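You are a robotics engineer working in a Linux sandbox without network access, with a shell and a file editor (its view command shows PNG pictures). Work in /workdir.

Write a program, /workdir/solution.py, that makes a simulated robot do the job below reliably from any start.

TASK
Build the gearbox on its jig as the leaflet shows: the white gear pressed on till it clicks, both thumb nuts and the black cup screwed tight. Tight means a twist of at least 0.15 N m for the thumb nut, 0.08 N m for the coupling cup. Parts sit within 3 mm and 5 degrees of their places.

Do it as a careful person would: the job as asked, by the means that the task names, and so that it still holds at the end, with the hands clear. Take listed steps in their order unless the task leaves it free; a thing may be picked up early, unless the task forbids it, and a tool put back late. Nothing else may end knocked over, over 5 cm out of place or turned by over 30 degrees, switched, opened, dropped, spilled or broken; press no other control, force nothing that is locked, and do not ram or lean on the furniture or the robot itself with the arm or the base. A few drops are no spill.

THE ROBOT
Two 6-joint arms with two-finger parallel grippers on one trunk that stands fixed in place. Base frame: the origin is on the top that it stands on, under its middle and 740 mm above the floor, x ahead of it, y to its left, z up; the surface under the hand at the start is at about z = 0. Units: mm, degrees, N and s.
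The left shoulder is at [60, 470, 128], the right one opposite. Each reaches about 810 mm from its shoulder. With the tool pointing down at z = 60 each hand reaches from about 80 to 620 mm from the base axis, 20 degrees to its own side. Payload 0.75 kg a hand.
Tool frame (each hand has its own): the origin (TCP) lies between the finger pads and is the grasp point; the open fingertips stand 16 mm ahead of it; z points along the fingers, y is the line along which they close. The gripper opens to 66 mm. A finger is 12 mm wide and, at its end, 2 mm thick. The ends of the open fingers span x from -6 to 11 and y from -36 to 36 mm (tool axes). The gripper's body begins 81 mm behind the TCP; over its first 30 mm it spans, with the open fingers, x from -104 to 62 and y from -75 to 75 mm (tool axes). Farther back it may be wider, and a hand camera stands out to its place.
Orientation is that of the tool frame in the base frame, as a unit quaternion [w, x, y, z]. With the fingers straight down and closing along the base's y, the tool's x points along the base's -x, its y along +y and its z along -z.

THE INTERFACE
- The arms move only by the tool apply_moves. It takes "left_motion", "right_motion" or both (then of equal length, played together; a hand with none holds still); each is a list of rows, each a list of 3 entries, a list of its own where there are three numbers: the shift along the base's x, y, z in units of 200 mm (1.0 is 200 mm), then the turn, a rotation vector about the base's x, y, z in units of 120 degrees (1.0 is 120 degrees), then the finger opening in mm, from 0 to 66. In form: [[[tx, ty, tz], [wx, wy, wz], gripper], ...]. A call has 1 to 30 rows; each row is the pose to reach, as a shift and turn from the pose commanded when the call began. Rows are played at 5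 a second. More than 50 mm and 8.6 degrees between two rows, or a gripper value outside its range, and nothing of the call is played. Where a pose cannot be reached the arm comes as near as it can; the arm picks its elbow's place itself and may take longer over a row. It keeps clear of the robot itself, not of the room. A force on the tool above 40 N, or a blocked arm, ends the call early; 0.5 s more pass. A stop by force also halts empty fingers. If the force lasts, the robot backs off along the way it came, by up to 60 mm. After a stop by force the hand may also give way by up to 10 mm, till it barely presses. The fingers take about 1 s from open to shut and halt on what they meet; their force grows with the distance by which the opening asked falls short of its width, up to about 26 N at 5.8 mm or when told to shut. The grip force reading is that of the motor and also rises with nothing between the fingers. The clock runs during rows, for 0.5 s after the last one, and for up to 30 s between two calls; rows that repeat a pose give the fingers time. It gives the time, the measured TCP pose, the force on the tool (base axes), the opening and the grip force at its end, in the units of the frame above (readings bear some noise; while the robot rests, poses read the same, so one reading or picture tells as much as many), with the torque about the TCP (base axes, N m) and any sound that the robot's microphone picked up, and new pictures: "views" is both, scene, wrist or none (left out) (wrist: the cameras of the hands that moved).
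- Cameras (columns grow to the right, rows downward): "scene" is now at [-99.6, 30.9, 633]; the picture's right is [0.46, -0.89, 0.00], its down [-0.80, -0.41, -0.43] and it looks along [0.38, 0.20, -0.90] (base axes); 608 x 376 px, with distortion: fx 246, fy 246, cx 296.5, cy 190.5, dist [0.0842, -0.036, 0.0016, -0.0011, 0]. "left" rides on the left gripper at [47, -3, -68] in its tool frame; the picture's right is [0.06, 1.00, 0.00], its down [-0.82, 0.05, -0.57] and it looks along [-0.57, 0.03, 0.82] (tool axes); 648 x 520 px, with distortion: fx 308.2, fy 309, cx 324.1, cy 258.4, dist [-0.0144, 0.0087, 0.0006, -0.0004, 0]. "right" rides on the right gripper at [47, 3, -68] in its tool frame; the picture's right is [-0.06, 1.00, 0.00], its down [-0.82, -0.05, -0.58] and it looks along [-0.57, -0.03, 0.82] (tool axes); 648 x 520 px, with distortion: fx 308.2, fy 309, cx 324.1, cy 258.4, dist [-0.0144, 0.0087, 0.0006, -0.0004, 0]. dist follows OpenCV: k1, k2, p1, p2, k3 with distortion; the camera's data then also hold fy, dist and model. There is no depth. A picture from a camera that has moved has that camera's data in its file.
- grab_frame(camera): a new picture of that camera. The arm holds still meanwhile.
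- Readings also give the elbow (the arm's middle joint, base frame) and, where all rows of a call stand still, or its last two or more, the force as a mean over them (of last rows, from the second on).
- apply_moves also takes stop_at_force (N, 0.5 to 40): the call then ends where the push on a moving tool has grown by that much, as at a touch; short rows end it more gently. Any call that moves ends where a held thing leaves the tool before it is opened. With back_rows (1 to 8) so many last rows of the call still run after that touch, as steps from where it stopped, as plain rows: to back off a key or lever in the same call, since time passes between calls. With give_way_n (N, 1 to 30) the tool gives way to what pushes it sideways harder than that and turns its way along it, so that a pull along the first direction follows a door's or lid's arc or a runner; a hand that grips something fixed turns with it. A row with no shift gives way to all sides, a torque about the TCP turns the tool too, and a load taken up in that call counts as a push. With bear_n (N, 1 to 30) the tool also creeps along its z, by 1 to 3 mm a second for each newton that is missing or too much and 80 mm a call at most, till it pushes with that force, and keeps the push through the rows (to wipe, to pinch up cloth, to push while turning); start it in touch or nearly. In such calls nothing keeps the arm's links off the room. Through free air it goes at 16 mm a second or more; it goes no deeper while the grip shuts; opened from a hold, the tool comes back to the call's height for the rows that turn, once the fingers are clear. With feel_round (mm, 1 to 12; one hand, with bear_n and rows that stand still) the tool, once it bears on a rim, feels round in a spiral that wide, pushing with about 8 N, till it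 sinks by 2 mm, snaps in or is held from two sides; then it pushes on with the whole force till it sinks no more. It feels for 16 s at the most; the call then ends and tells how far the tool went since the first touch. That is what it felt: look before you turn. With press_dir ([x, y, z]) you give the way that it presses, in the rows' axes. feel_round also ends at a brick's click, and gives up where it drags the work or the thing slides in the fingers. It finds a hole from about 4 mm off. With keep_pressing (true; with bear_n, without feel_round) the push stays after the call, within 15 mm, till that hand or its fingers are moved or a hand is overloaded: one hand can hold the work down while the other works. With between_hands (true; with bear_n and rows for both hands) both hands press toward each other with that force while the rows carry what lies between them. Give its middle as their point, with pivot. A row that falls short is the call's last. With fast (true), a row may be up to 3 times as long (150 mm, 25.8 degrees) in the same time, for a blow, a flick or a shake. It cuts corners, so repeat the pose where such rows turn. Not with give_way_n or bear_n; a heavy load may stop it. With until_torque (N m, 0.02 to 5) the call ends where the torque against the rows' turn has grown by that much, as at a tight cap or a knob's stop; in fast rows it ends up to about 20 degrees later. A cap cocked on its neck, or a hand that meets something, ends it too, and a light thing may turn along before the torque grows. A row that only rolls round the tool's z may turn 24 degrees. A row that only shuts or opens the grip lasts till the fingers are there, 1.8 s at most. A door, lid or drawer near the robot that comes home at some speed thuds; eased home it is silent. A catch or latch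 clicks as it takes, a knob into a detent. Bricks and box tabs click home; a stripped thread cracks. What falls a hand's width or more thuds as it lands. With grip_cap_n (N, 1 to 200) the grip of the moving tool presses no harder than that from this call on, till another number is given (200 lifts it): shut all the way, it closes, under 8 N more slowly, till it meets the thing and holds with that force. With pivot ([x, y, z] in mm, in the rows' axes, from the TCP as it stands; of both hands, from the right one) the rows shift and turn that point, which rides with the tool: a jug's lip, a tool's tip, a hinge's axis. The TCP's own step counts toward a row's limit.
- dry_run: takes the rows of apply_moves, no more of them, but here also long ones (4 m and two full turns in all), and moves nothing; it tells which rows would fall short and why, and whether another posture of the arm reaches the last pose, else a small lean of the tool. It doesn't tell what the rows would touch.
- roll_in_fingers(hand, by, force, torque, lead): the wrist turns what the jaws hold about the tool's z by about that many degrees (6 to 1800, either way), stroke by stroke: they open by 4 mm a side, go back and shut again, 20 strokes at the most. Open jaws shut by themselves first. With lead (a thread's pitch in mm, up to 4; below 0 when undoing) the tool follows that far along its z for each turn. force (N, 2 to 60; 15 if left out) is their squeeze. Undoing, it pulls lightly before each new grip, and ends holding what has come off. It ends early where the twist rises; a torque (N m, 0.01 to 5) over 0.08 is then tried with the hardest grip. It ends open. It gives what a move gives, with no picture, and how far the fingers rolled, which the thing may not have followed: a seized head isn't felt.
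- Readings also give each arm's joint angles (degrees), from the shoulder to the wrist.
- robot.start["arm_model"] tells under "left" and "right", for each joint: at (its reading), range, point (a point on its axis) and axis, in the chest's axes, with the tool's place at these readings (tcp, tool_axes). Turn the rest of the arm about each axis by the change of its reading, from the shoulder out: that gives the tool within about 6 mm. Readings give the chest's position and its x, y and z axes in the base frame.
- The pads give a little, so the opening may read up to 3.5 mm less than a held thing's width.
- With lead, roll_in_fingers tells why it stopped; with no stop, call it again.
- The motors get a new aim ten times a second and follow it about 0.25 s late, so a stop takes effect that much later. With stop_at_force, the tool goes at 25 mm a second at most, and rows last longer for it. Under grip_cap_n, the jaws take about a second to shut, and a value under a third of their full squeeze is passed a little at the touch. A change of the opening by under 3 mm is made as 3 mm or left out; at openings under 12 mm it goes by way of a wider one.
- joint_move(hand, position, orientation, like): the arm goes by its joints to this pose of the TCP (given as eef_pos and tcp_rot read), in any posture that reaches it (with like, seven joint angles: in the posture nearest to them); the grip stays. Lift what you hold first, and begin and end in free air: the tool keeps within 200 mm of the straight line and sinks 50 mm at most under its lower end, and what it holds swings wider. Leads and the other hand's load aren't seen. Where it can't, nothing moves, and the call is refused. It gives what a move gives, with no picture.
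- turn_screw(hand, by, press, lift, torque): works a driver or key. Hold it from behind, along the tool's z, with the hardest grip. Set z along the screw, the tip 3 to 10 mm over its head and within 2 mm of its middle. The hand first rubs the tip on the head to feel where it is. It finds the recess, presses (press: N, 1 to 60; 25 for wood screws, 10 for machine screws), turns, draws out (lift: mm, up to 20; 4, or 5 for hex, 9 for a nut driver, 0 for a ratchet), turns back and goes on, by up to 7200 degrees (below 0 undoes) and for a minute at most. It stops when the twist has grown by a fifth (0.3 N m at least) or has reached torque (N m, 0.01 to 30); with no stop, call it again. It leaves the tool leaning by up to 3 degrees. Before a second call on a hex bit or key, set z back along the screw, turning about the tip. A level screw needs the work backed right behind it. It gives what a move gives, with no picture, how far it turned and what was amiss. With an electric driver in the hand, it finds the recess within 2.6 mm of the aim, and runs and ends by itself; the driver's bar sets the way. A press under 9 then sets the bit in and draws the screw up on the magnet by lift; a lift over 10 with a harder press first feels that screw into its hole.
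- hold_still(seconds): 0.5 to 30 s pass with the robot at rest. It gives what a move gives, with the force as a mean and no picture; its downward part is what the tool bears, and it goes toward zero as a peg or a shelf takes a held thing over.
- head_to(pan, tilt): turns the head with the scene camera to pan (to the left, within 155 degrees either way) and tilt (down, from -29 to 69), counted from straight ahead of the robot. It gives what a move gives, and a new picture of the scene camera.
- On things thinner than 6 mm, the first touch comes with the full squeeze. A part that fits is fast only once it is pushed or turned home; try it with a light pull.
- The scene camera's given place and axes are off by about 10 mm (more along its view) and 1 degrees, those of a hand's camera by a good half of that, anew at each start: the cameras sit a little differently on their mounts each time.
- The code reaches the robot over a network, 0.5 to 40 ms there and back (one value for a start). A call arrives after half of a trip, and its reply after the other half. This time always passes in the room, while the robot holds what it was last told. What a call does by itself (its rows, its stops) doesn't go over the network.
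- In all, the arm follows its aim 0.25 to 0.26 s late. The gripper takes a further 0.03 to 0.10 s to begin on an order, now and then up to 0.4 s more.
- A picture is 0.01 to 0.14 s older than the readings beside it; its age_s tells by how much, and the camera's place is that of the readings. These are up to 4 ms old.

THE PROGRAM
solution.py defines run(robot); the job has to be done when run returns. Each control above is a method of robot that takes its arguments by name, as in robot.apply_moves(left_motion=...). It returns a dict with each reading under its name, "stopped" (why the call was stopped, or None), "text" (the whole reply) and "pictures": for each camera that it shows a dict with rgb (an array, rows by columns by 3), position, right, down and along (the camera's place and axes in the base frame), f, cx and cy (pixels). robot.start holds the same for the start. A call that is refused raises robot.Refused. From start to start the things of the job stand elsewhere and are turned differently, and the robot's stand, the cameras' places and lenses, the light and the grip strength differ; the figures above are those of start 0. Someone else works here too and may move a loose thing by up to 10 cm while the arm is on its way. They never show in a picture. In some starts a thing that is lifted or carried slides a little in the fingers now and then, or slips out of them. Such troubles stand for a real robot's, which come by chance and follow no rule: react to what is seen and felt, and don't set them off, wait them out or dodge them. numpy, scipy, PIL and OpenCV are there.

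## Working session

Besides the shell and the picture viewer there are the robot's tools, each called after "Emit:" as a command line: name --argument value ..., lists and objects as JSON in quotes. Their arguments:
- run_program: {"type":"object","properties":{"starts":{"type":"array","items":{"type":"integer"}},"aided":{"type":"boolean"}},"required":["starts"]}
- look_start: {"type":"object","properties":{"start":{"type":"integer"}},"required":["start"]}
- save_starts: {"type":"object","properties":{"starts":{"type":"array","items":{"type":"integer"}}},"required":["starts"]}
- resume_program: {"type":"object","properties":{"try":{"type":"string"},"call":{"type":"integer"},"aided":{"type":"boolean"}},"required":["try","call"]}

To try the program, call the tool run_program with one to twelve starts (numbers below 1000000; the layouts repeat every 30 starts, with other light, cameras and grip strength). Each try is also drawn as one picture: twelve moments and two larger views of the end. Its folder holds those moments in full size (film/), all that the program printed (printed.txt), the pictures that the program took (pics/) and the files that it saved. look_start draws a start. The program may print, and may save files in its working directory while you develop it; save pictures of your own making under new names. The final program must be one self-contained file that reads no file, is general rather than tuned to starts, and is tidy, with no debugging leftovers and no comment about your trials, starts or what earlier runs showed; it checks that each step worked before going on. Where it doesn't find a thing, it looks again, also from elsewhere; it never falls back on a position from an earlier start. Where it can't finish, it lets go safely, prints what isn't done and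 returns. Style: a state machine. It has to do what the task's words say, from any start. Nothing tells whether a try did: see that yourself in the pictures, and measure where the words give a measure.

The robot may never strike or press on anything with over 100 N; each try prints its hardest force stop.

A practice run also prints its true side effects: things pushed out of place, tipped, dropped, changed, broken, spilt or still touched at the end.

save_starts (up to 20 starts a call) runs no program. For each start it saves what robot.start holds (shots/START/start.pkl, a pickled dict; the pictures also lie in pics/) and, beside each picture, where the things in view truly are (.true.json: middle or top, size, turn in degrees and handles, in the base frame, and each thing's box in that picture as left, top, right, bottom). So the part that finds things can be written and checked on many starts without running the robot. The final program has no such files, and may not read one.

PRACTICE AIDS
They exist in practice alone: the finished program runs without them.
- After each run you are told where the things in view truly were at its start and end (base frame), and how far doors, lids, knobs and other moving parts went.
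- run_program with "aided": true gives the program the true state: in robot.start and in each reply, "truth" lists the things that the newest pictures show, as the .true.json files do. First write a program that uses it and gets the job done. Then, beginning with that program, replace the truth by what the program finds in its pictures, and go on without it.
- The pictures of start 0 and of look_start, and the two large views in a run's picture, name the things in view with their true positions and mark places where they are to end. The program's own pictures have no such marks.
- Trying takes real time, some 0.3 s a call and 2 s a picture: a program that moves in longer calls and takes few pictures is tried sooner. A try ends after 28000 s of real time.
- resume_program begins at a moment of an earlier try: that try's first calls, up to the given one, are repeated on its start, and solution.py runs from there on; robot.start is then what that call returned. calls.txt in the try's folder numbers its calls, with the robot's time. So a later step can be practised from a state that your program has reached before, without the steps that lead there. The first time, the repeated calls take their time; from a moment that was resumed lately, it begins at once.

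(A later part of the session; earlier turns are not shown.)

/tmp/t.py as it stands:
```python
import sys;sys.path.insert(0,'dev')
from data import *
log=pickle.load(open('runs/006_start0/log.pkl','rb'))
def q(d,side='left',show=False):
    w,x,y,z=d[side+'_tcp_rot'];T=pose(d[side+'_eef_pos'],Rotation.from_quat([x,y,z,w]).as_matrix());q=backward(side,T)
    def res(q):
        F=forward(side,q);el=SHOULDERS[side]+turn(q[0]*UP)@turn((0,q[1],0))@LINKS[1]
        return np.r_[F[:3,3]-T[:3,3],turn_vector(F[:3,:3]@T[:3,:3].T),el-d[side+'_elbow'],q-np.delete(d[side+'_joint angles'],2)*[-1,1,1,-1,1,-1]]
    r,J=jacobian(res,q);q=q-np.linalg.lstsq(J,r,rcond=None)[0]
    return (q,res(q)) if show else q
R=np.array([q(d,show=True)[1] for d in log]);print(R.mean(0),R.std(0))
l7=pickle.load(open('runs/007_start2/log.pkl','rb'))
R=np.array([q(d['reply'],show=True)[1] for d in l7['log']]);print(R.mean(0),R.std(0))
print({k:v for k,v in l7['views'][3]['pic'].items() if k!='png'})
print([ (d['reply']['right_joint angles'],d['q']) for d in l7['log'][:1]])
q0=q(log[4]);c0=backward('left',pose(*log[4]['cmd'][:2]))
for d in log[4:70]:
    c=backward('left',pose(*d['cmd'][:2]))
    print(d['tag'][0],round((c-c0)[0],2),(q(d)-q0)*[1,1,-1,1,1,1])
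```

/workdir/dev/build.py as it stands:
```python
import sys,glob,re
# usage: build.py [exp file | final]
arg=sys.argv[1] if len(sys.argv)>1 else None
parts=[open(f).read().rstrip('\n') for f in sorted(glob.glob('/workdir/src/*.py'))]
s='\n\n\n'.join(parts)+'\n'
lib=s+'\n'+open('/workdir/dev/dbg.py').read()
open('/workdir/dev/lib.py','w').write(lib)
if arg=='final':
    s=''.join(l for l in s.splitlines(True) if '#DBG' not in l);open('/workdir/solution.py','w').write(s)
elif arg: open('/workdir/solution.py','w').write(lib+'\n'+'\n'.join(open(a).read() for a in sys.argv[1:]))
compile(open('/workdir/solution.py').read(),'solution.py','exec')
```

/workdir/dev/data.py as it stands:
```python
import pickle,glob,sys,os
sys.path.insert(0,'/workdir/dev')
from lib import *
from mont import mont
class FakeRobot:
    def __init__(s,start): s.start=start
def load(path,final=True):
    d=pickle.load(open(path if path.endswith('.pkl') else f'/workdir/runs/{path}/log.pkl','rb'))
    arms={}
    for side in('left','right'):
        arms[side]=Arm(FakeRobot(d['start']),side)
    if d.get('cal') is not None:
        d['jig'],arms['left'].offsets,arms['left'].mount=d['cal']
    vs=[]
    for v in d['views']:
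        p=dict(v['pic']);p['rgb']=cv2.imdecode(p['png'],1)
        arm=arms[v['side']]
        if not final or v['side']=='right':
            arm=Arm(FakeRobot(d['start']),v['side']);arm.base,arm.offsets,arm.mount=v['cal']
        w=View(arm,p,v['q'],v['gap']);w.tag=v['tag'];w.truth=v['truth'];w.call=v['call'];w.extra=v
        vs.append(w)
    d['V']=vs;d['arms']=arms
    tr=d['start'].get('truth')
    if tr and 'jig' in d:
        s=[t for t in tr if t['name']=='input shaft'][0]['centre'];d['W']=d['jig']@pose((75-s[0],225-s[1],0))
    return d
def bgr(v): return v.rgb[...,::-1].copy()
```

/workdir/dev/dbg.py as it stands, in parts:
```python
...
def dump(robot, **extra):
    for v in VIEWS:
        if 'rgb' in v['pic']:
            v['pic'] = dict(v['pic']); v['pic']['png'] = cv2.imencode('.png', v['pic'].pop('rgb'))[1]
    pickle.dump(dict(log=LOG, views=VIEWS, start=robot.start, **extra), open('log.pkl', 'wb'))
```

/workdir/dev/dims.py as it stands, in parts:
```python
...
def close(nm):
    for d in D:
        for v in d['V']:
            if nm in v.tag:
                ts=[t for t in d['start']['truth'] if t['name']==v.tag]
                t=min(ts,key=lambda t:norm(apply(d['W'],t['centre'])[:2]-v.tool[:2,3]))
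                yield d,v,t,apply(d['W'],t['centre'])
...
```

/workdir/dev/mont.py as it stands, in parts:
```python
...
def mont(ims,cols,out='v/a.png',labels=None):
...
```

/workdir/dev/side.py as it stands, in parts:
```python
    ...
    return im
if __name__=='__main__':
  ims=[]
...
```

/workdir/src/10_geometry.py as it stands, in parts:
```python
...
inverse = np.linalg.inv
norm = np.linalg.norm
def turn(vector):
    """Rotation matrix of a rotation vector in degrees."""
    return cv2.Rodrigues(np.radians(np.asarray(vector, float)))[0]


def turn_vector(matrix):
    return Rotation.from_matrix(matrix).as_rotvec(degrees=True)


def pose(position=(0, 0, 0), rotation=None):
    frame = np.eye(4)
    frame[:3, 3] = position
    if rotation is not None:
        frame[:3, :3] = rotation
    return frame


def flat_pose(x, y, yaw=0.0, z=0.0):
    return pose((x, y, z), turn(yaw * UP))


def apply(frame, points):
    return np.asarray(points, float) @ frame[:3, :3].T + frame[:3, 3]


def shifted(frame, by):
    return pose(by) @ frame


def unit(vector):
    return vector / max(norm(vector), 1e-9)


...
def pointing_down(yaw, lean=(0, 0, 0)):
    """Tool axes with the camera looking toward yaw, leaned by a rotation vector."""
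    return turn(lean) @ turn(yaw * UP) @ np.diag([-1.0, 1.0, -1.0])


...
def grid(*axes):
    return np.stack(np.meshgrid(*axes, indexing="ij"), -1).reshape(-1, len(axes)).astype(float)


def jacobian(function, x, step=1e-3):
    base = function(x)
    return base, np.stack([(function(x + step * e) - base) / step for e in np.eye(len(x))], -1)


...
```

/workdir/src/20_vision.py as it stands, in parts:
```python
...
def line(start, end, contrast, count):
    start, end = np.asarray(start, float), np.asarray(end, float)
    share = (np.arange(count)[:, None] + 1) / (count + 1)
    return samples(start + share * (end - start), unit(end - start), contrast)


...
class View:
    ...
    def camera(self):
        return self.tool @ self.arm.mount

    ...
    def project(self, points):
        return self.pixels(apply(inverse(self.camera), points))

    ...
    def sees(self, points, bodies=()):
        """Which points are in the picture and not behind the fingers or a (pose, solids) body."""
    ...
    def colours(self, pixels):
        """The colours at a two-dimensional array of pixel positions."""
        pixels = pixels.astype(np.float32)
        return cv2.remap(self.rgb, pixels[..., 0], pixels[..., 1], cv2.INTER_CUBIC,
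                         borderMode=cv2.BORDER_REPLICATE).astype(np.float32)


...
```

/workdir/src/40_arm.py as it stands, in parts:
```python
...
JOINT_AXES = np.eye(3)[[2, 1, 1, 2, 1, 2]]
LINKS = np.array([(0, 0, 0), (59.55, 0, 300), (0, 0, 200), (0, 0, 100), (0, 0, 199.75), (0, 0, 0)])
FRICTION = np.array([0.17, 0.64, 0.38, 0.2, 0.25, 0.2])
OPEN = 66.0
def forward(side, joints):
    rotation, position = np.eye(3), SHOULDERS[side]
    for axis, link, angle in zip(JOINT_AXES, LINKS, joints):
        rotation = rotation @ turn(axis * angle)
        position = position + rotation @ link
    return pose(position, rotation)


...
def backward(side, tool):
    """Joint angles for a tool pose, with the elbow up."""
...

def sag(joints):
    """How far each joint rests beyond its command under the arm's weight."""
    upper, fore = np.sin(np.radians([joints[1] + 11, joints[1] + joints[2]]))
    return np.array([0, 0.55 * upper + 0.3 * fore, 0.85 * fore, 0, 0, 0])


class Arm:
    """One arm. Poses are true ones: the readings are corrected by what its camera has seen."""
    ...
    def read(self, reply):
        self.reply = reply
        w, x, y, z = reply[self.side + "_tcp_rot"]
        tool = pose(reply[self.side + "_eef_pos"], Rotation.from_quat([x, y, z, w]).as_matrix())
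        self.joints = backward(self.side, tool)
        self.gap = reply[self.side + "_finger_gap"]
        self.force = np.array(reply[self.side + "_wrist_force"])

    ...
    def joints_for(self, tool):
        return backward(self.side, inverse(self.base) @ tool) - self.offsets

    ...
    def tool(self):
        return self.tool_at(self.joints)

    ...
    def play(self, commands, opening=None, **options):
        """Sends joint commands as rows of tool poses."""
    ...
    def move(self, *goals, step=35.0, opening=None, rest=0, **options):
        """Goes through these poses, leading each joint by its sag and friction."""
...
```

```bash
cd /workdir && sed -i 's/,el-d\[side+._elbow.\]//' /tmp/t.py && sed -i 's/^    print(d\[.tag.\]\[0\].*/    print(round((c-c0)[0],2),(q(d)-q0)*[1,1,-1,1,1,1],np.subtract(d["left_joint angles"],log[4]["left_joint angles"])[[0,1,3,4,5,6]]*[-1,1,-1,-1,1,-1])/; s/log\[4:70\]/log[36:70]/' /tmp/t.py && python /tmp/t.py
```

```text
[ 0.    0.    0.   -0.01  0.03 -0.02  0.01 -0.01 -0.    0.01 -0.01 -0.02] [0.01 0.01 0.01 0.03 0.04 0.02 0.04 0.03 0.03 0.03 0.03 0.02]
[ 0.    0.   -0.    0.   -0.   -0.02  0.    0.   -0.01 -0.01 -0.   -0.02] [0.01 0.01 0.01 0.04 0.04 0.03 0.03 0.03 0.03 0.02 0.03 0.03]
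{'position': array([318.5,  78. , 324.4]), 'right': array([ 1.  ,  0.06, -0.01]), 'down': array([ 0.04, -0.68,  0.73]), 'along': array([ 0.04, -0.73, -0.68]), 'f': 308.2, 'cx': 324.1, 'cy': 258.4, 'fy': 309.0, 'dist': array([-0.01,  0.01,  0.  , -0.  ,  0.  ]), 'model': 'radial', 'age_s': 0.028}
[([0.6, -16.0, 0.0, 100.2, -0.1, 95.8, 0.6], array([  0.65, -16.09, 100.28,  -0.12,  95.7 ,   0.64]))]
-1.2 [-0.9  -0.29 -1.31 -0.96 -1.19 -0.79] [-1.  -0.2 -1.3 -1.  -1.2 -0.8]
-1.15 [-0.9  -0.32 -1.34 -0.96 -1.2  -0.79] [-1.  -0.3 -1.3 -1.  -1.2 -0.8]
-1.1 [-0.9  -0.32 -1.34 -0.96 -1.2  -0.79] [-1.  -0.3 -1.3 -1.  -1.2 -0.8]
-1.05 [-0.91 -0.34 -1.35 -0.96 -1.18 -0.8 ] [-1.  -0.3 -1.3 -1.  -1.2 -0.8]
-1.0 [-0.9  -0.35 -1.36 -0.96 -1.18 -0.79] [-1.  -0.3 -1.3 -1.  -1.2 -0.8]
-0.95 [-0.9  -0.35 -1.36 -0.96 -1.18 -0.79] [-1.  -0.3 -1.3 -1.  -1.2 -0.8]
-0.9 [-0.82 -0.36 -1.35 -0.93 -1.26 -0.82] [-0.9 -0.3 -1.3 -1.  -1.3 -0.8]
-0.85 [-0.77 -0.35 -1.36 -0.97 -1.17 -0.78] [-0.8 -0.3 -1.3 -1.  -1.2 -0.8]
-0.8 [-0.67 -0.37 -1.37 -0.97 -1.16 -0.79] [-0.7 -0.3 -1.3 -1.  -1.2 -0.8]
-0.75 [-0.66 -0.37 -1.35 -0.97 -1.16 -0.79] [-0.7 -0.3 -1.3 -1.  -1.2 -0.8]
-0.7 [-0.56 -0.36 -1.36 -0.97 -1.19 -0.69] [-0.6 -0.4 -1.3 -1.  -1.2 -0.7]
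-0.65 [-0.53 -0.37 -1.34 -0.96 -1.19 -0.68] [-0.6 -0.4 -1.3 -1.  -1.2 -0.7]
-0.6 [-0.39 -0.38 -1.32 -0.96 -1.18 -0.51] [-0.5 -0.4 -1.3 -1.  -1.2 -0.5]
-0.55 [-0.33 -0.42 -1.35 -0.96 -1.22 -0.47] [-0.4 -0.4 -1.3 -1.  -1.2 -0.5]
-0.5 [-0.17 -0.4  -1.35 -0.95 -1.23 -0.3 ] [-0.3 -0.4 -1.3 -1.  -1.2 -0.3]
-0.45 [-0.17 -0.41 -1.33 -0.95 -1.23 -0.29] [-0.3 -0.4 -1.3 -1.  -1.2 -0.3]
-0.4 [-0.17 -0.4  -1.12 -0.25 -0.79 -0.31] [-0.3 -0.4 -1.1 -0.3 -0.8 -0.3]
-0.35 [-0.18 -0.39 -1.08 -0.26 -0.76 -0.31] [-0.3 -0.4 -1.  -0.3 -0.8 -0.3]
-0.3 [-0.19 -0.38 -1.01 -0.24 -0.73 -0.26] [-0.3 -0.3 -1.  -0.3 -0.8 -0.3]
-0.25 [-0.18 -0.37 -1.   -0.25 -0.73 -0.2 ] [-0.3 -0.3 -1.  -0.3 -0.8 -0.2]
-0.2 [-0.13 -0.38 -1.01 -0.24 -0.77 -0.02] [-0.2 -0.3 -1.  -0.3 -0.8 -0. ]
-0.15 [-0.08 -0.38 -1.01 -0.24 -0.77  0.  ] [-0.1 -0.3 -1.  -0.3 -0.8 -0. ]
-0.1 [-0.08 -0.31 -0.92 -0.07 -0.56  0.03] [-0.1 -0.3 -0.9 -0.1 -0.6 -0. ]
-0.05 [-0.   -0.31 -0.91 -0.09 -0.56  0.01] [-0.  -0.3 -0.9 -0.1 -0.6 -0. ]
-0.0 [ 0.1  -0.34 -0.95 -0.06 -0.61  0.01] [-0.  -0.3 -0.9 -0.1 -0.6 -0. ]
0.05 [ 0.1  -0.35 -0.95 -0.06 -0.6   0.01] [-0.  -0.3 -0.9 -0.1 -0.6 -0. ]
0.1 [ 0.16 -0.27 -0.88 -0.02 -0.53  0.13] [ 0.1 -0.3 -0.8 -0.1 -0.5  0.1]
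0.15 [ 0.23 -0.24 -0.86 -0.04 -0.53  0.11] [ 0.2 -0.2 -0.8 -0.1 -0.5  0.1]
0.2 [ 0.28 -0.11 -0.76  0.17 -0.29  0.21] [ 0.2 -0.1 -0.7  0.1 -0.3  0.2]
0.25 [ 0.33 -0.1  -0.75  0.19 -0.3   0.23] [ 0.2 -0.1 -0.7  0.1 -0.3  0.2]
0.3 [ 0.34 -0.08 -0.72  0.2  -0.28  0.23] [ 0.2  0.  -0.7  0.1 -0.3  0.2]
0.3 [ 0.35  0.03 -0.63  0.2  -0.32  0.18] [ 0.3  0.  -0.6  0.2 -0.3  0.2]
0.3 [ 0.38  0.06 -0.62  0.21 -0.36  0.19] [ 0.3  0.1 -0.6  0.2 -0.4  0.2]
0.3 [ 0.37  0.08 -0.59  0.25 -0.38  0.18] [ 0.3  0.1 -0.5  0.2 -0.4  0.2]
```

```bash
cd /workdir && python - <<'EOF'
p='src/40_arm.py';s=open(p).read()
s=s.replace('''        self.joints = backward(self.side, tool)
        self.gap''','''        self.joints = finer_joints(self.side, tool, reply[self.side + "_joint angles"])
        self.gap''')
s=s.replace('''def sag(joints):''','''def finer_joints(side, tool, angles):
    """The joint angles that best fit both rounded readings, of the tool and of the joints."""
    angles = np.delete(angles, 2) * np.where(MIRRORED & (side == "left"), -1, 1)

    def misses(joints):
        return np.r_[gap_between(tool, forward(side, joints)), joints - angles]
    miss, slopes = jacobian(misses, angles)
    return angles - np.linalg.lstsq(slopes, miss, rcond=None)[0]


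def sag(joints):''')
s=s.replace('''FRICTION = ''','''MIRRORED = JOINT_AXES[:, 2] > 0
FRICTION = ''',1)
open(p,'w').write(s)
p='src/10_geometry.py';s=open(p).read()
s=s.replace('''def unit(vector):''','''def gap_between(start, end):
    """The shift and the turn from one pose to another."""
    return np.r_[end[:3, 3] - start[:3, 3], turn_vector(end[:3, :3] @ start[:3, :3].T)]


def unit(vector):''')
open(p,'w').write(s)
EOF
cat > dev/exp_settle.py <<'EOF'
def run(robot):
    L=Arm(robot,'left');rng=np.random.default_rng(int(abs(L.joints[1])*1000));out=[]
    print(Arm(robot,'right').joints,robot.start['right_joint angles'])
    try:
        for trial in range(30):
            S=trial%6
            T=pose((335+rng.normal()*10,220+rng.normal()*30,110+rng.normal()*3),pointing_down(-90))
            L.move(shifted(T,[rng.normal()*20,rng.normal()*20,40]),shifted(T,[0,0,12]),shifted(T,[0,0,5]),shifted(T,[0,0,1.5]),T,rest=1)
            tq=L.joints_for(T);centre=tq-sag(tq);tr=[(L.command-centre,L.joints-tq,gap_between(T,L.tool))];extra=np.zeros(6);c=centre.copy()
            for it in range(8):
                e=tq-L.joints;q0=L.joints
                if S==0: L.play([L.command+e])
                if S in(1,2):
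                    act=abs(e)>0.06
                    cmd=np.where(act,centre+np.sign(e)*(FRICTION*0.7+extra),L.joints-sag(tq))
                    L.play([cmd] if S==1 else [cmd,centre])
                    extra=np.where(act&(np.sign(tq-L.joints)==np.sign(e))&(abs(tq-L.joints)>0.06),extra+abs(tq-L.joints).clip(.08,.25),np.where(np.sign(tq-L.joints)!=np.sign(e),0,extra))
                if S in(3,4,5):
                    if it: c=c+0.8*e
                    if S==3: rows=[c+(-1)**k*(FRICTION+0.5)*(1-k/8) for k in range(9)]
                    if S==4: rows=[c+np.sin(np.pi*(k+1)/2)*(FRICTION+0.4)*(1-k/16) for k in range(16)]
                    if S==5: rows=[c-(FRICTION+.5),c-FRICTION-.5]+[c+FRICTION-x for x in(.5,.25,.1,0,0)]+[c]
                    L.play(rows)
                tr.append((L.command-centre,L.joints-tq,gap_between(T,L.tool)))
            out.append((S,np.array(tr)))
    finally:
        dump(robot,out=out)
EOF
python dev/build.py dev/exp_settle.py && python -c "
import sys;sys.path.insert(0,'dev')
from data import *
for i in range(0,30,4):
    s=pickle.load(open(f'shots/{i}/start.pkl','rb'))
    for side in ('left','right'):
        a=Arm(FakeRobot(s),side);print(a.joints,s[side+'_joint angles'],a.tool[:3,3]-s[side+'_eef_pos'])
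"
```

```text
[-36.48  -9.82  84.     0.11 106.48 -36.32] [36.5, -9.8, 0.0, 84.0, -0.1, 106.5, 36.3] [ 0. -0.  0.]
[-0.03 -3.79 99.16 -0.12 85.4  -0.22] [0.0, -3.8, 0.0, 99.2, -0.1, 85.4, -0.2] [-0.01  0.01 -0.01]
[-48.99  -3.19  79.09  -0.06 104.69 -48.79] [49.0, -3.2, 0.0, 79.1, 0.1, 104.8, 48.8] [-0.   -0.    0.02]
[ 63.09  36.52  33.47   0.07 111.04  62.89] [63.1, 36.5, 0.0, 33.4, 0.1, 111.0, 62.9] [0.02 0.04 0.02]
[ -5.03 -14.39  98.47   0.11  96.6   -4.96] [5.0, -14.4, 0.0, 98.5, -0.1, 96.6, 4.9] [-0.    0.02 -0.01]
[ 0.04 -3.75 99.09  0.13 85.46  0.02] [0.0, -3.8, 0.0, 99.1, 0.1, 85.5, 0.0] [-0.01 -0.01  0.01]
[-23.39  -9.07  98.1   -0.02  91.71 -23.24] [23.3, -9.1, 0.0, 98.1, 0.0, 91.7, 23.2] [ 0.    0.02 -0.  ]
[ 0.05 -3.75 99.14 -0.12 85.48 -0.18] [0.1, -3.7, 0.0, 99.1, -0.1, 85.5, -0.2] [0.02 0.01 0.01]
[-17.98 -15.06  96.98  -0.2   98.78 -18.01] [18.0, -15.0, 0.0, 97.0, 0.2, 98.8, 18.0] [ 0.01 -0.    0.  ]
[ 0.02 -3.76 99.13  0.11 85.42 -0.1 ] [0.0, -3.8, 0.0, 99.1, 0.1, 85.4, -0.1] [-0. -0.  0.]
[-38.07  -2.14  79.82   0.01 103.15 -38.03] [38.1, -2.1, 0.0, 79.8, 0.0, 103.2, 38.0] [ 0.01 -0.01  0.02]
[ 55.83  45.91  15.88   0.02 119.16  55.6 ] [55.8, 45.9, 0.0, 15.9, 0.0, 119.2, 55.6] [-0.01 -0.02 -0.01]
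[ -9.81  -7.97  79.11   0.21 109.64  -9.72] [9.8, -8.0, 0.0, 79.1, -0.2, 109.7, 9.7] [-0.    0.01  0.01]
[-0.07 -3.77 99.19 -0.2  85.38 -0.18] [-0.1, -3.8, 0.0, 99.2, -0.2, 85.4, -0.2] [-0.01 -0.01  0.  ]
[-27.79 -15.75  88.67   0.01 107.78 -27.74] [27.8, -15.7, 0.0, 88.7, 0.0, 107.8, 27.7] [ 0.01  0.01 -0.  ]
[ 0.13 -3.75 99.14  0.01 85.48 -0.1 ] [0.1, -3.7, 0.0, 99.1, 0.0, 85.5, -0.1] [ 0.02 -0.01  0.01]
```

Emit:
run_program --starts '[0,1,3]' --aided true

```text
start 0: the program ran to its end; ended at 487 s after 270 calls; force stops 0; side effects: none; picture: runs/008_start0/film.png
truly, at the start (base frame, mm): sealed bearing middle [465.0, 271.0, 4.0], turned 163.0 degrees; sealed bearing middle [279.0, 496.0, 4.0], turned -120.0 degrees; sealed bearing middle [282.0, 46.0, 4.0], turned -81.0 degrees; sealed bearing middle [384.0, 72.0, 4.0], turned -101.0 degrees; input shaft middle [410.0, 445.0, 43.0], turned -90.0 degrees; geared output shaft middle [194.0, 297.0, 29.0], turned -163.0 degrees; bearing bridge middle [172.0, -83.0, 6.0], turned -98.0 degrees; gear spacer middle [248.0, 147.0, 4.0], turned 73.0 degrees; thumb nut middle [200.0, 369.0, 7.0], turned 26.0 degrees; thumb nut middle [337.0, 355.0, 7.0], turned 131.0 degrees; drive gear middle [217.0, 80.0, 5.0], turned -170.0 degrees; coupling cup middle [239.0, -55.0, 14.0], turned -79.0 degrees; yellow-ringed slick tyre middle [425.0, -306.0, 24.0], turned -90.0 degrees; car leaflet middle [626.0, -470.0, 133.0], turned -90.0 degrees; engine cowl middle [335.0, -310.0, 18.0], turned -90.0 degrees; red-ringed slick tyre middle [425.0, -230.0, 24.0], turned -90.0 degrees
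truly, at the end (base frame, mm): sealed bearing middle [465.0, 271.0, 4.0], turned 163.0 degrees; sealed bearing middle [279.0, 496.0, 4.0], turned -120.0 degrees; sealed bearing middle [282.0, 46.0, 4.0], turned -81.0 degrees; sealed bearing middle [384.0, 72.0, 4.0], turned -101.0 degrees; input shaft middle [410.0, 445.0, 43.0], turned -90.0 degrees; geared output shaft middle [194.0, 297.0, 29.0], turned -163.0 degrees; bearing bridge middle [172.0, -83.0, 6.0], turned -98.0 degrees; gear spacer middle [248.0, 147.0, 4.0], turned 73.0 degrees; thumb nut middle [200.0, 369.0, 7.0], turned 26.0 degrees; thumb nut middle [337.0, 355.0, 7.0], turned 131.0 degrees; drive gear middle [217.0, 80.0, 5.0], turned -170.0 degrees; coupling cup middle [239.0, -55.0, 14.0], turned -79.0 degrees; yellow-ringed slick tyre middle [425.0, -306.0, 24.0], turned -90.0 degrees; car leaflet middle [626.0, -470.0, 133.0], turned -90.0 degrees; engine cowl middle [335.0, -310.0, 18.0], turned -90.0 degrees; gearbox leaflet middle [610.0, 262.0, 133.0], turned -91.0 degrees
[-0.03 -3.79 99.16 -0.12 85.4  -0.22] [0.0, -3.8, 0.0, 99.2, -0.1, 85.4, -0.2]

start 1: the program ran to its end; ended at 490 s after 270 calls; force stops 0; side effects: none; picture: runs/008_start1/film.png
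truly, at the start (base frame, mm): sealed bearing middle [218.0, 228.0, 4.0], turned -95.0 degrees; sealed bearing middle [474.0, 297.0, 4.0], turned 112.0 degrees; sealed bearing middle [273.0, 405.0, 4.0], turned -104.0 degrees; sealed bearing middle [183.0, 276.0, 4.0], turned 179.0 degrees; input shaft middle [410.0, 445.0, 43.0], turned -90.0 degrees; geared output shaft middle [213.0, 91.0, 29.0], turned 45.0 degrees; bearing bridge middle [184.0, -112.0, 6.0], turned -149.0 degrees; gear spacer middle [220.0, 183.0, 4.0], turned 132.0 degrees; thumb nut middle [450.0, -86.0, 7.0], turned 72.0 degrees; thumb nut middle [471.0, 206.0, 7.0], turned -124.0 degrees; drive gear middle [310.0, 48.0, 5.0], turned -159.0 degrees; coupling cup middle [425.0, 160.0, 14.0], turned 133.0 degrees; yellow-ringed slick tyre middle [425.0, -306.0, 24.0], turned -90.0 degrees; car leaflet middle [626.0, -470.0, 133.0], turned -90.0 degrees; engine cowl middle [335.0, -310.0, 18.0], turned -90.0 degrees; red-ringed slick tyre middle [425.0, -230.0, 24.0], turned -90.0 degrees
truly, at the end (base frame, mm): sealed bearing middle [218.0, 228.0, 4.0], turned -95.0 degrees; sealed bearing middle [474.0, 297.0, 4.0], turned 112.0 degrees; sealed bearing middle [273.0, 405.0, 4.0], turned -104.0 degrees; sealed bearing middle [183.0, 276.0, 4.0], turned 179.0 degrees; input shaft middle [410.0, 445.0, 43.0], turned -90.0 degrees; geared output shaft middle [213.0, 91.0, 29.0], turned 45.0 degrees; bearing bridge middle [184.0, -112.0, 6.0], turned -149.0 degrees; gear spacer middle [220.0, 183.0, 4.0], turned 132.0 degrees; thumb nut middle [450.0, -86.0, 7.0], turned 72.0 degrees; thumb nut middle [471.0, 206.0, 7.0], turned -124.0 degrees; drive gear middle [310.0, 48.0, 5.0], turned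 -159.0 degrees; coupling cup middle [425.0, 160.0, 14.0], turned 133.0 degrees; yellow-ringed slick tyre middle [425.0, -306.0, 24.0], turned -90.0 degrees; car leaflet middle [626.0, -470.0, 133.0], turned -90.0 degrees; engine cowl middle [335.0, -310.0, 18.0], turned -90.0 degrees; gearbox leaflet middle [607.0, 185.0, 133.0], turned -91.0 degrees
[ 0.02 -3.78 99.18 -0.19 85.38 -0.03] [0.0, -3.8, 0.0, 99.2, -0.2, 85.4, -0.1]

start 3: the program ran to its end; ended at 488 s after 270 calls; force stops 0; side effects: none; picture: runs/008_start3/film.png
truly, at the start (base frame, mm): sealed bearing middle [414.0, 330.0, 4.0], turned -3.0 degrees; sealed bearing middle [198.0, 168.0, 4.0], turned 65.0 degrees; sealed bearing middle [455.0, 158.0, 4.0], turned -102.0 degrees; sealed bearing middle [235.0, 417.0, 4.0], turned -131.0 degrees; input shaft middle [410.0, 495.0, 43.0], turned -90.0 degrees; geared output shaft middle [325.0, 428.0, 29.0], turned 163.0 degrees; bearing bridge middle [361.0, 37.0, 6.0], turned -179.0 degrees; gear spacer middle [173.0, 300.0, 4.0], turned -122.0 degrees; thumb nut middle [445.0, 258.0, 7.0], turned -16.0 degrees; thumb nut middle [184.0, 85.0, 7.0], turned 152.0 degrees; drive gear middle [234.0, 312.0, 5.0], turned -71.0 degrees; coupling cup middle [520.0, -46.0, 14.0], turned 12.0 degrees; car leaflet middle [626.0, -420.0, 133.0], turned -90.0 degrees; yellow-ringed slick tyre middle [425.0, -256.0, 24.0], turned -90.0 degrees; engine cowl middle [335.0, -260.0, 18.0], turned -90.0 degrees; gearbox leaflet middle [589.0, 301.0, 133.0], turned -92.0 degrees
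truly, at the end (base frame, mm): sealed bearing middle [414.0, 330.0, 4.0], turned -3.0 degrees; sealed bearing middle [198.0, 168.0, 4.0], turned 65.0 degrees; sealed bearing middle [455.0, 158.0, 4.0], turned -102.0 degrees; sealed bearing middle [235.0, 417.0, 4.0], turned -131.0 degrees; input shaft middle [410.0, 495.0, 43.0], turned -90.0 degrees; geared output shaft middle [325.0, 428.0, 29.0], turned 163.0 degrees; bearing bridge middle [361.0, 37.0, 6.0], turned -179.0 degrees; gear spacer middle [173.0, 300.0, 4.0], turned -122.0 degrees; thumb nut middle [445.0, 258.0, 7.0], turned -16.0 degrees; thumb nut middle [184.0, 85.0, 7.0], turned 152.0 degrees; drive gear middle [234.0, 312.0, 5.0], turned -71.0 degrees; coupling cup middle [520.0, -46.0, 14.0], turned 12.0 degrees; gearbox leaflet middle [589.0, 301.0, 133.0], turned -92.0 degrees; car leaflet middle [626.0, -420.0, 133.0], turned -90.0 degrees; yellow-ringed slick tyre middle [425.0, -256.0, 24.0], turned -90.0 degrees; engine cowl middle [335.0, -260.0, 18.0], turned -90.0 degrees
[ 0.04 -3.78 99.13 -0.12 85.43 -0.19] [0.1, -3.8, 0.0, 99.1, -0.1, 85.4, -0.2]
```

```bash
cd /workdir && cat > dev/an_settle.py <<'EOF'
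import sys;sys.path.insert(0,'dev')
from data import *
O=[o for f in sorted(glob.glob(f'runs/{sys.argv[1]}_*')) for o in pickle.load(open(f+'/log.pkl','rb'))['out']]
for S in sorted({s for s,t in O}):
    A=np.array([t for s,t in O if s==S])
    lat=norm(A[:,:,2,:2],axis=2)
    print('S',S,'lat med',np.median(lat,0),'z',np.median(abs(A[:,:,2,2]),0)[[1,3,-1]],'reach.3',(np.minimum.accumulate(lat,1)<.3).mean(0)[1:])
    print('   first joint err mean',A[:,1,1].mean(0),'sd',A[:,1,1].std(0),' lag sd within',(A[:,1:,1]-A[:,1:,0]).std(1).mean(0))
A=np.array([t for s,t in O]);print('arrive',A[:,0,1].mean(0),A[:,0,1].std(0))
if len(sys.argv)>2:
  for S in map(int,sys.argv[2:]):
    t=[t for s,t in O if s==S][2]
    for r in t: print(r[0],r[1],r[2][:3])
    print()
EOF
python dev/an_settle.py 008 1 2 3
```

```text
S 0 lat med [1.43 0.8  1.11 1.37 0.71 0.71 0.92 0.87 0.78] z [2.61 2.39 1.08] reach.3 [0.07 0.07 0.07 0.13 0.27 0.27 0.27 0.27]
   first joint err mean [-0.1   0.33  0.12  0.08 -0.25 -0.16] sd [0.09 0.11 0.13 0.07 0.14 0.16]  lag sd within [0.12 0.34 0.2  0.13 0.18 0.19]
S 1 lat med [1.39 0.67 0.65 0.91 1.06 1.09 0.98 0.72 0.86] z [2.13 0.49 0.32] reach.3 [0.2  0.27 0.27 0.27 0.27 0.27 0.47 0.47]
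   first joint err mean [-0.21  0.28  0.08  0.27 -0.09 -0.32] sd [0.1  0.08 0.1  0.09 0.12 0.14]  lag sd within [0.17 0.46 0.17 0.16 0.17 0.21]
S 2 lat med [1.23 0.9  0.52 0.61 0.72 0.61 0.87 0.78 0.65] z [2.14 1.48 0.09] reach.3 [0.13 0.27 0.4  0.4  0.4  0.4  0.4  0.6 ]
   first joint err mean [-0.19  0.23  0.14  0.26 -0.19 -0.29] sd [0.1  0.12 0.1  0.09 0.12 0.15]  lag sd within [0.07 0.09 0.07 0.1  0.13 0.15]
S 3 lat med [1.52 1.04 0.66 0.82 0.58 0.48 0.39 0.84 0.74] z [3.28 0.34 0.5 ] reach.3 [0.07 0.13 0.13 0.27 0.47 0.8  0.8  0.8 ]
   first joint err mean [-0.24  0.49  0.05  0.34 -0.21 -0.38] sd [0.06 0.14 0.2  0.13 0.15 0.12]  lag sd within [0.06 0.1  0.09 0.07 0.1  0.1 ]
S 4 lat med [1.28 0.92 0.82 0.88 0.83 0.81 0.54 0.68 0.66] z [2.2  0.46 0.46] reach.3 [0.   0.13 0.33 0.33 0.4  0.4  0.47 0.53]
   first joint err mean [-0.27  0.32  0.04  0.39 -0.2  -0.45] sd [0.08 0.09 0.08 0.09 0.13 0.12]  lag sd within [0.06 0.08 0.08 0.07 0.1  0.11]
S 5 lat med [1.51 0.99 0.75 0.84 0.83 0.75 0.75 0.91 0.76] z [2.19 0.31 0.26] reach.3 [0.07 0.13 0.13 0.2  0.33 0.6  0.67 0.73]
   first joint err mean [-0.24  0.3   0.08  0.37 -0.15 -0.36] sd [0.09 0.15 0.15 0.08 0.11 0.13]  lag sd within [0.06 0.07 0.09 0.07 0.1  0.14]
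arrive [-0.22  0.3   0.07  0.17 -0.34 -0.33] [0.14 0.14 0.15 0.14 0.17 0.19]
[-0.17  0.64  0.38 -0.2  -0.25 -0.2 ] [-0.06  0.25  0.41  0.16 -0.68 -0.13] [ 0.13 -0.   -3.73]
[ 0.12 -0.45 -0.27 -0.14  0.17  0.14] [-0.1   0.28  0.1   0.22  0.01 -0.16] [-0.46  0.48 -2.42]
[ 0.22 -0.7  -0.36 -0.36  0.01  0.3 ] [-0.04  0.28 -0.03  0.1   0.01 -0.06] [ 0.04 -0.01 -1.82]
[-0.04 -0.95 -0.03 -0.46  0.01 -0.06] [-0.04  0.05 -0.05  0.1  -0.09 -0.05] [ 0.44 -0.31 -0.12]
[-0.04  0.05 -0.05 -0.56  0.17 -0.05] [-0.02  0.06 -0.06 -0.13 -0.09 -0.08] [ 0.04 -0.81 -0.12]
[-0.02  0.06 -0.06  0.14  0.27  0.3 ] [-0.05  0.05 -0.05  0.16  0.18  0.06] [-0.16  0.39 -0.12]
[-0.05  0.05 -0.05 -0.14 -0.17 -0.14] [-0.16  0.07 -0.06  0.21 -0.21 -0.54] [ 0.44 -1.01 -0.22]
[ 0.22 -0.95 -0.06 -0.35  0.17  0.14] [-0.13  0.06 -0.08  0.17  0.01 -0.52] [ 0.03 -0.51 -0.03]
[ 0.35 -1.03  0.27 -0.52  0.01  0.39] [-0.12 -0.11  0.07  0.17 -0.23 -0.52] [ 0.14 -0.52  0.39]

[ 0.17  0.64  0.38 -0.2  -0.25  0.2 ] [-0.11  0.21  0.2   0.23 -0.49 -0.37] [ 0.4  -0.47 -2.42]
[0. 0. 0. 0. 0. 0.] [-0.12  0.22  0.23  0.32 -0.29 -0.39] [ 0.01  0.33 -2.62]
[0. 0. 0. 0. 0. 0.] [-0.13  0.21  0.21  0.37 -0.44 -0.4 ] [ 0.51 -0.06 -2.51]
[0. 0. 0. 0. 0. 0.] [ 0.04  0.22  0.07  0.22 -0.18 -0.1 ] [ 0.89  0.54 -1.82]
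[0. 0. 0. 0. 0. 0.] [-0.02  0.18 -0.18  0.14 -0.34 -0.03] [ 1.71 -1.26 -0.33]
[0. 0. 0. 0. 0. 0.] [-0.08  0.09 -0.14  0.15  0.03 -0.42] [ 0.4  -0.46  0.07]
[0. 0. 0. 0. 0. 0.] [-0.13  0.03 -0.11  0.09 -0.14 -0.12] [ 0.32 -1.16  0.37]
[0. 0. 0. 0. 0. 0.] [-0.18  0.03 -0.12  0.22 -0.15 -0.09] [ 0.41 -1.17  0.37]
[0. 0. 0. 0. 0. 0.] [-0.11  0.02 -0.04 -0.07 -0.18  0.09] [-0.09 -1.27  0.07]

[ 0.17  0.64  0.38  0.17 -0.25  0.2 ] [-0.11  0.21  0.26  0.54 -0.59 -0.17] [ 1.12  0.48 -2.53]
[0. 0. 0. 0. 0. 0.] [-0.25  0.2   0.35  0.43 -0.68 -0.22] [ 0.22 -0.42 -2.93]
[ 0.2  -0.16 -0.28 -0.34  0.54  0.18] [ 0.03  0.2  -0.19  0.06  0.22 -0.12] [ 0.41  0.19 -0.34]
[ 0.18 -0.32 -0.12 -0.39  0.37  0.27] [ 0.07  0.13 -0.07 -0.05  0.04 -0.03] [ 0.31  0.08 -0.44]
[ 0.12 -0.42 -0.07 -0.35  0.33  0.3 ] [-0.13 -0.    0.13  0.18  0.03 -0.2 ] [-0.8   0.28 -0.61]
[ 0.23 -0.42 -0.17 -0.49  0.31  0.46] [ 0.05 -0.03 -0.09 -0.06  0.1   0.09] [ 0.22 -0.03  0.68]
[ 0.19 -0.39 -0.09 -0.44  0.23  0.38] [ 0.03  0.02 -0.09 -0.11  0.09  0.09] [ 0.01 -0.21  0.27]
[ 0.16 -0.41 -0.02 -0.35  0.16  0.31] [ 0.06  0.02 -0.06  0.   -0.07 -0.09] [ 0.71 -0.02  0.16]
[ 0.11 -0.43  0.03 -0.36  0.22  0.38] [-0.07 -0.14  0.15 -0.13 -0.13  0.17] [-0.8  -0.5   0.17]
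```

```bash
cd /workdir && cat > dev/layouts.py <<'EOF'
import sys,json;sys.path.insert(0,'/workdir/dev')
from data import *
SH={'sealed bearing':'b','input shaft':'in','geared output shaft':'out','bearing bridge':'BR','gear spacer':'sp','thumb nut':'nut','drive gear':'gear','coupling cup':'cup'}
def layout(i):
    T={}
    for f in glob.glob(f'/workdir/shots/{i}/**/*.true.json',recursive=True):
        j=json.load(open(f));j=j['things'] if isinstance(j,dict) else j
        for t in j: T[(t['name'],tuple(t['centre']))]=t
    return list(T.values())
if __name__=='__main__':
  for i in range(30):
    T=[t for t in layout(i) if t['name'] in SH]
    s=[t for t in T if t['name']=='input shaft'][0]['centre']
    print(i,len(T),int(s[1]-225),[(SH[t['name']],int(t['centre'][0]),int(t['centre'][1]),int(r),int(norm(np.subtract(t['centre'][:2],(60,-470))))) for t in T for r in[norm(np.subtract(t['centre'][:2],(60,470)))] if r>585 or r<185])
EOF
python dev/layouts.py | tr -d "'"
```

```text
0 12 220 [(nut, 200, 369, 172, 850)]
1 12 220 [(BR, 184, -112, 595, 378), (nut, 450, -86, 679, 547)]
2 12 120 [(b, 140, 335, 156, 808), (BR, 288, -193, 701, 358), (nut, 488, 8, 629, 641), (gear, 347, -51, 594, 507)]
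3 12 270 [(b, 235, 417, 182, 904), (cup, 520, -46, 691, 625)]
4 12 220 [(BR, 455, -80, 677, 555)]
5 12 220 [(b, 158, 325, 175, 801)]
6 12 220 [(nut, 431, -113, 691, 514)]
7 12 220 [(out, 119, 358, 126, 830), (BR, 396, -111, 671, 491)]
8 12 220 [(nut, 288, -105, 618, 430)]
9 12 170 [(BR, 184, -175, 656, 320), (nut, 326, -123, 649, 437), (gear, 431, -89, 670, 531), (cup, 297, -193, 704, 364)]
10 12 220 [(sp, 386, -32, 598, 546)]
11 12 220 [(b, 202, 376, 170, 857), (nut, 385, -62, 623, 521)]
12 12 220 [(gear, 238, -103, 600, 407)]
13 12 120 [(b, 417, -40, 622, 558), (out, 170, 349, 163, 826), (BR, 402, -213, 763, 427), (sp, 342, -92, 628, 471), (cup, 111, -155, 627, 319)]
14 12 270 [(out, 244, 468, 184, 955), (nut, 299, -74, 594, 462)]
15 11 220 [(BR, 355, -74, 618, 493)]
16 12 220 [(b, 48, 302, 168, 772), (BR, 432, -107, 686, 519), (cup, 499, -88, 709, 581)]
17 12 220 [(b, 224, 509, 168, 992)]
18 12 220 [(b, 181, 369, 157, 847), (b, 206, 468, 146, 949), (sp, 361, -86, 632, 487), (nut, 418, -46, 628, 554)]
19 12 220 [(b, 236, 466, 176, 952), (BR, 338, -53, 592, 501)]
20 12 170 [(nut, 283, -190, 696, 357)]
21 12 170 [(out, 72, 333, 137, 803), (BR, 445, 3, 605, 609), (sp, 250, -156, 654, 367)]
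22 12 220 [(BR, 452, -43, 645, 579)]
23 12 270 []
24 12 120 [(BR, 374, -183, 724, 425), (sp, 297, -79, 597, 457), (gear, 175, -205, 684, 288), (cup, 243, -119, 616, 395)]
25 12 220 [(BR, 465, -83, 685, 560), (nut, 262, -80, 585, 439), (nut, 397, -70, 636, 523), (cup, 407, -9, 591, 577)]
26 12 120 [(b, 345, -47, 590, 510), (out, 150, 310, 183, 785), (nut, 491, -192, 789, 512)]
27 12 220 [(BR, 434, -57, 646, 557), (sp, 318, -72, 600, 474)]
28 12 220 [(b, 223, 405, 175, 890)]
29 12 170 [(BR, 395, -148, 702, 464), (cup, 462, -112, 707, 538)]
```

```bash
cd /workdir && cat > /tmp/t.py <<'EOF'
import sys;sys.path.insert(0,'dev')
from dims import *
def rect(v,P,z,w=(82,26),s=9):
    X,Y=np.meshgrid(np.arange(-w[0],w[0],1/s),np.arange(w[1],-w[1],-1/s))
    im=v.colours(v.project(apply(P,np.stack([X,Y,0*X+z],-1))))[...,::-1].clip(0,255).astype(np.uint8).copy()
    for x in range(-80,81,10):
        cv2.line(im,((x+w[0])*s,w[1]*s-4),((x+w[0])*s,w[1]*s+4),(0,0,255),1);cv2.putText(im,str(x),((x+w[0])*s-10,14),0,.4,(0,0,255),1)
    return im
ims=[]
for d,v,t,p in close('bridge'):
    print(t);ims.append(rect(v,d['W']@flat_pose(*t['centre'][:2],t['yaw']),12))
# side views
c=[]
for d in D:
    for t in d['start']['truth']:
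        if 'bridge' in t['name']:
            P=d['W']@flat_pose(*t['centre'][:2],t['yaw'])
            for v in d['V']:
                if v.sees(apply(P,grid((-70,0,70),(-19,19),(0,)))).all():
                    e=apply(inverse(P),v.camera[:3,3]);px=v.project(apply(P,[(0,0,0),(0,0,1)]));c.append((norm(px[1]-px[0])*abs(e[1])/norm(e[:2]),v,P,np.sign(e[1])))
c.sort(key=lambda a:-a[0])
_,v,P,sg=c[0]
mont([ims[1],rect(v,P@pose((0,19*sg,0),turn((90,0,0))),0)],1)
EOF
python /tmp/t.py
```

```text
{'name': 'bearing bridge', 'centre': [220.0, 256.0, 6.0], 'size': [144.0, 38.0, 12.0], 'yaw': 86.0, 'tilt': 0, 'foot_top_z': [0.0, 12.0]}
{'name': 'bearing bridge', 'centre': [170.0, 66.0, 6.0], 'size': [144.0, 38.0, 12.0], 'yaw': 23.0, 'tilt': 0, 'foot_top_z': [0.0, 12.0]}
{'name': 'bearing bridge', 'centre': [364.0, 61.0, 6.0], 'size': [144.0, 38.0, 12.0], 'yaw': 165.0, 'tilt': 0, 'foot_top_z': [0.0, 12.0]}
{'name': 'bearing bridge', 'centre': [461.0, 160.0, 6.0], 'size': [144.0, 38.0, 12.0], 'yaw': 85.0, 'tilt': 0, 'foot_top_z': [0.0, 12.0]}
```

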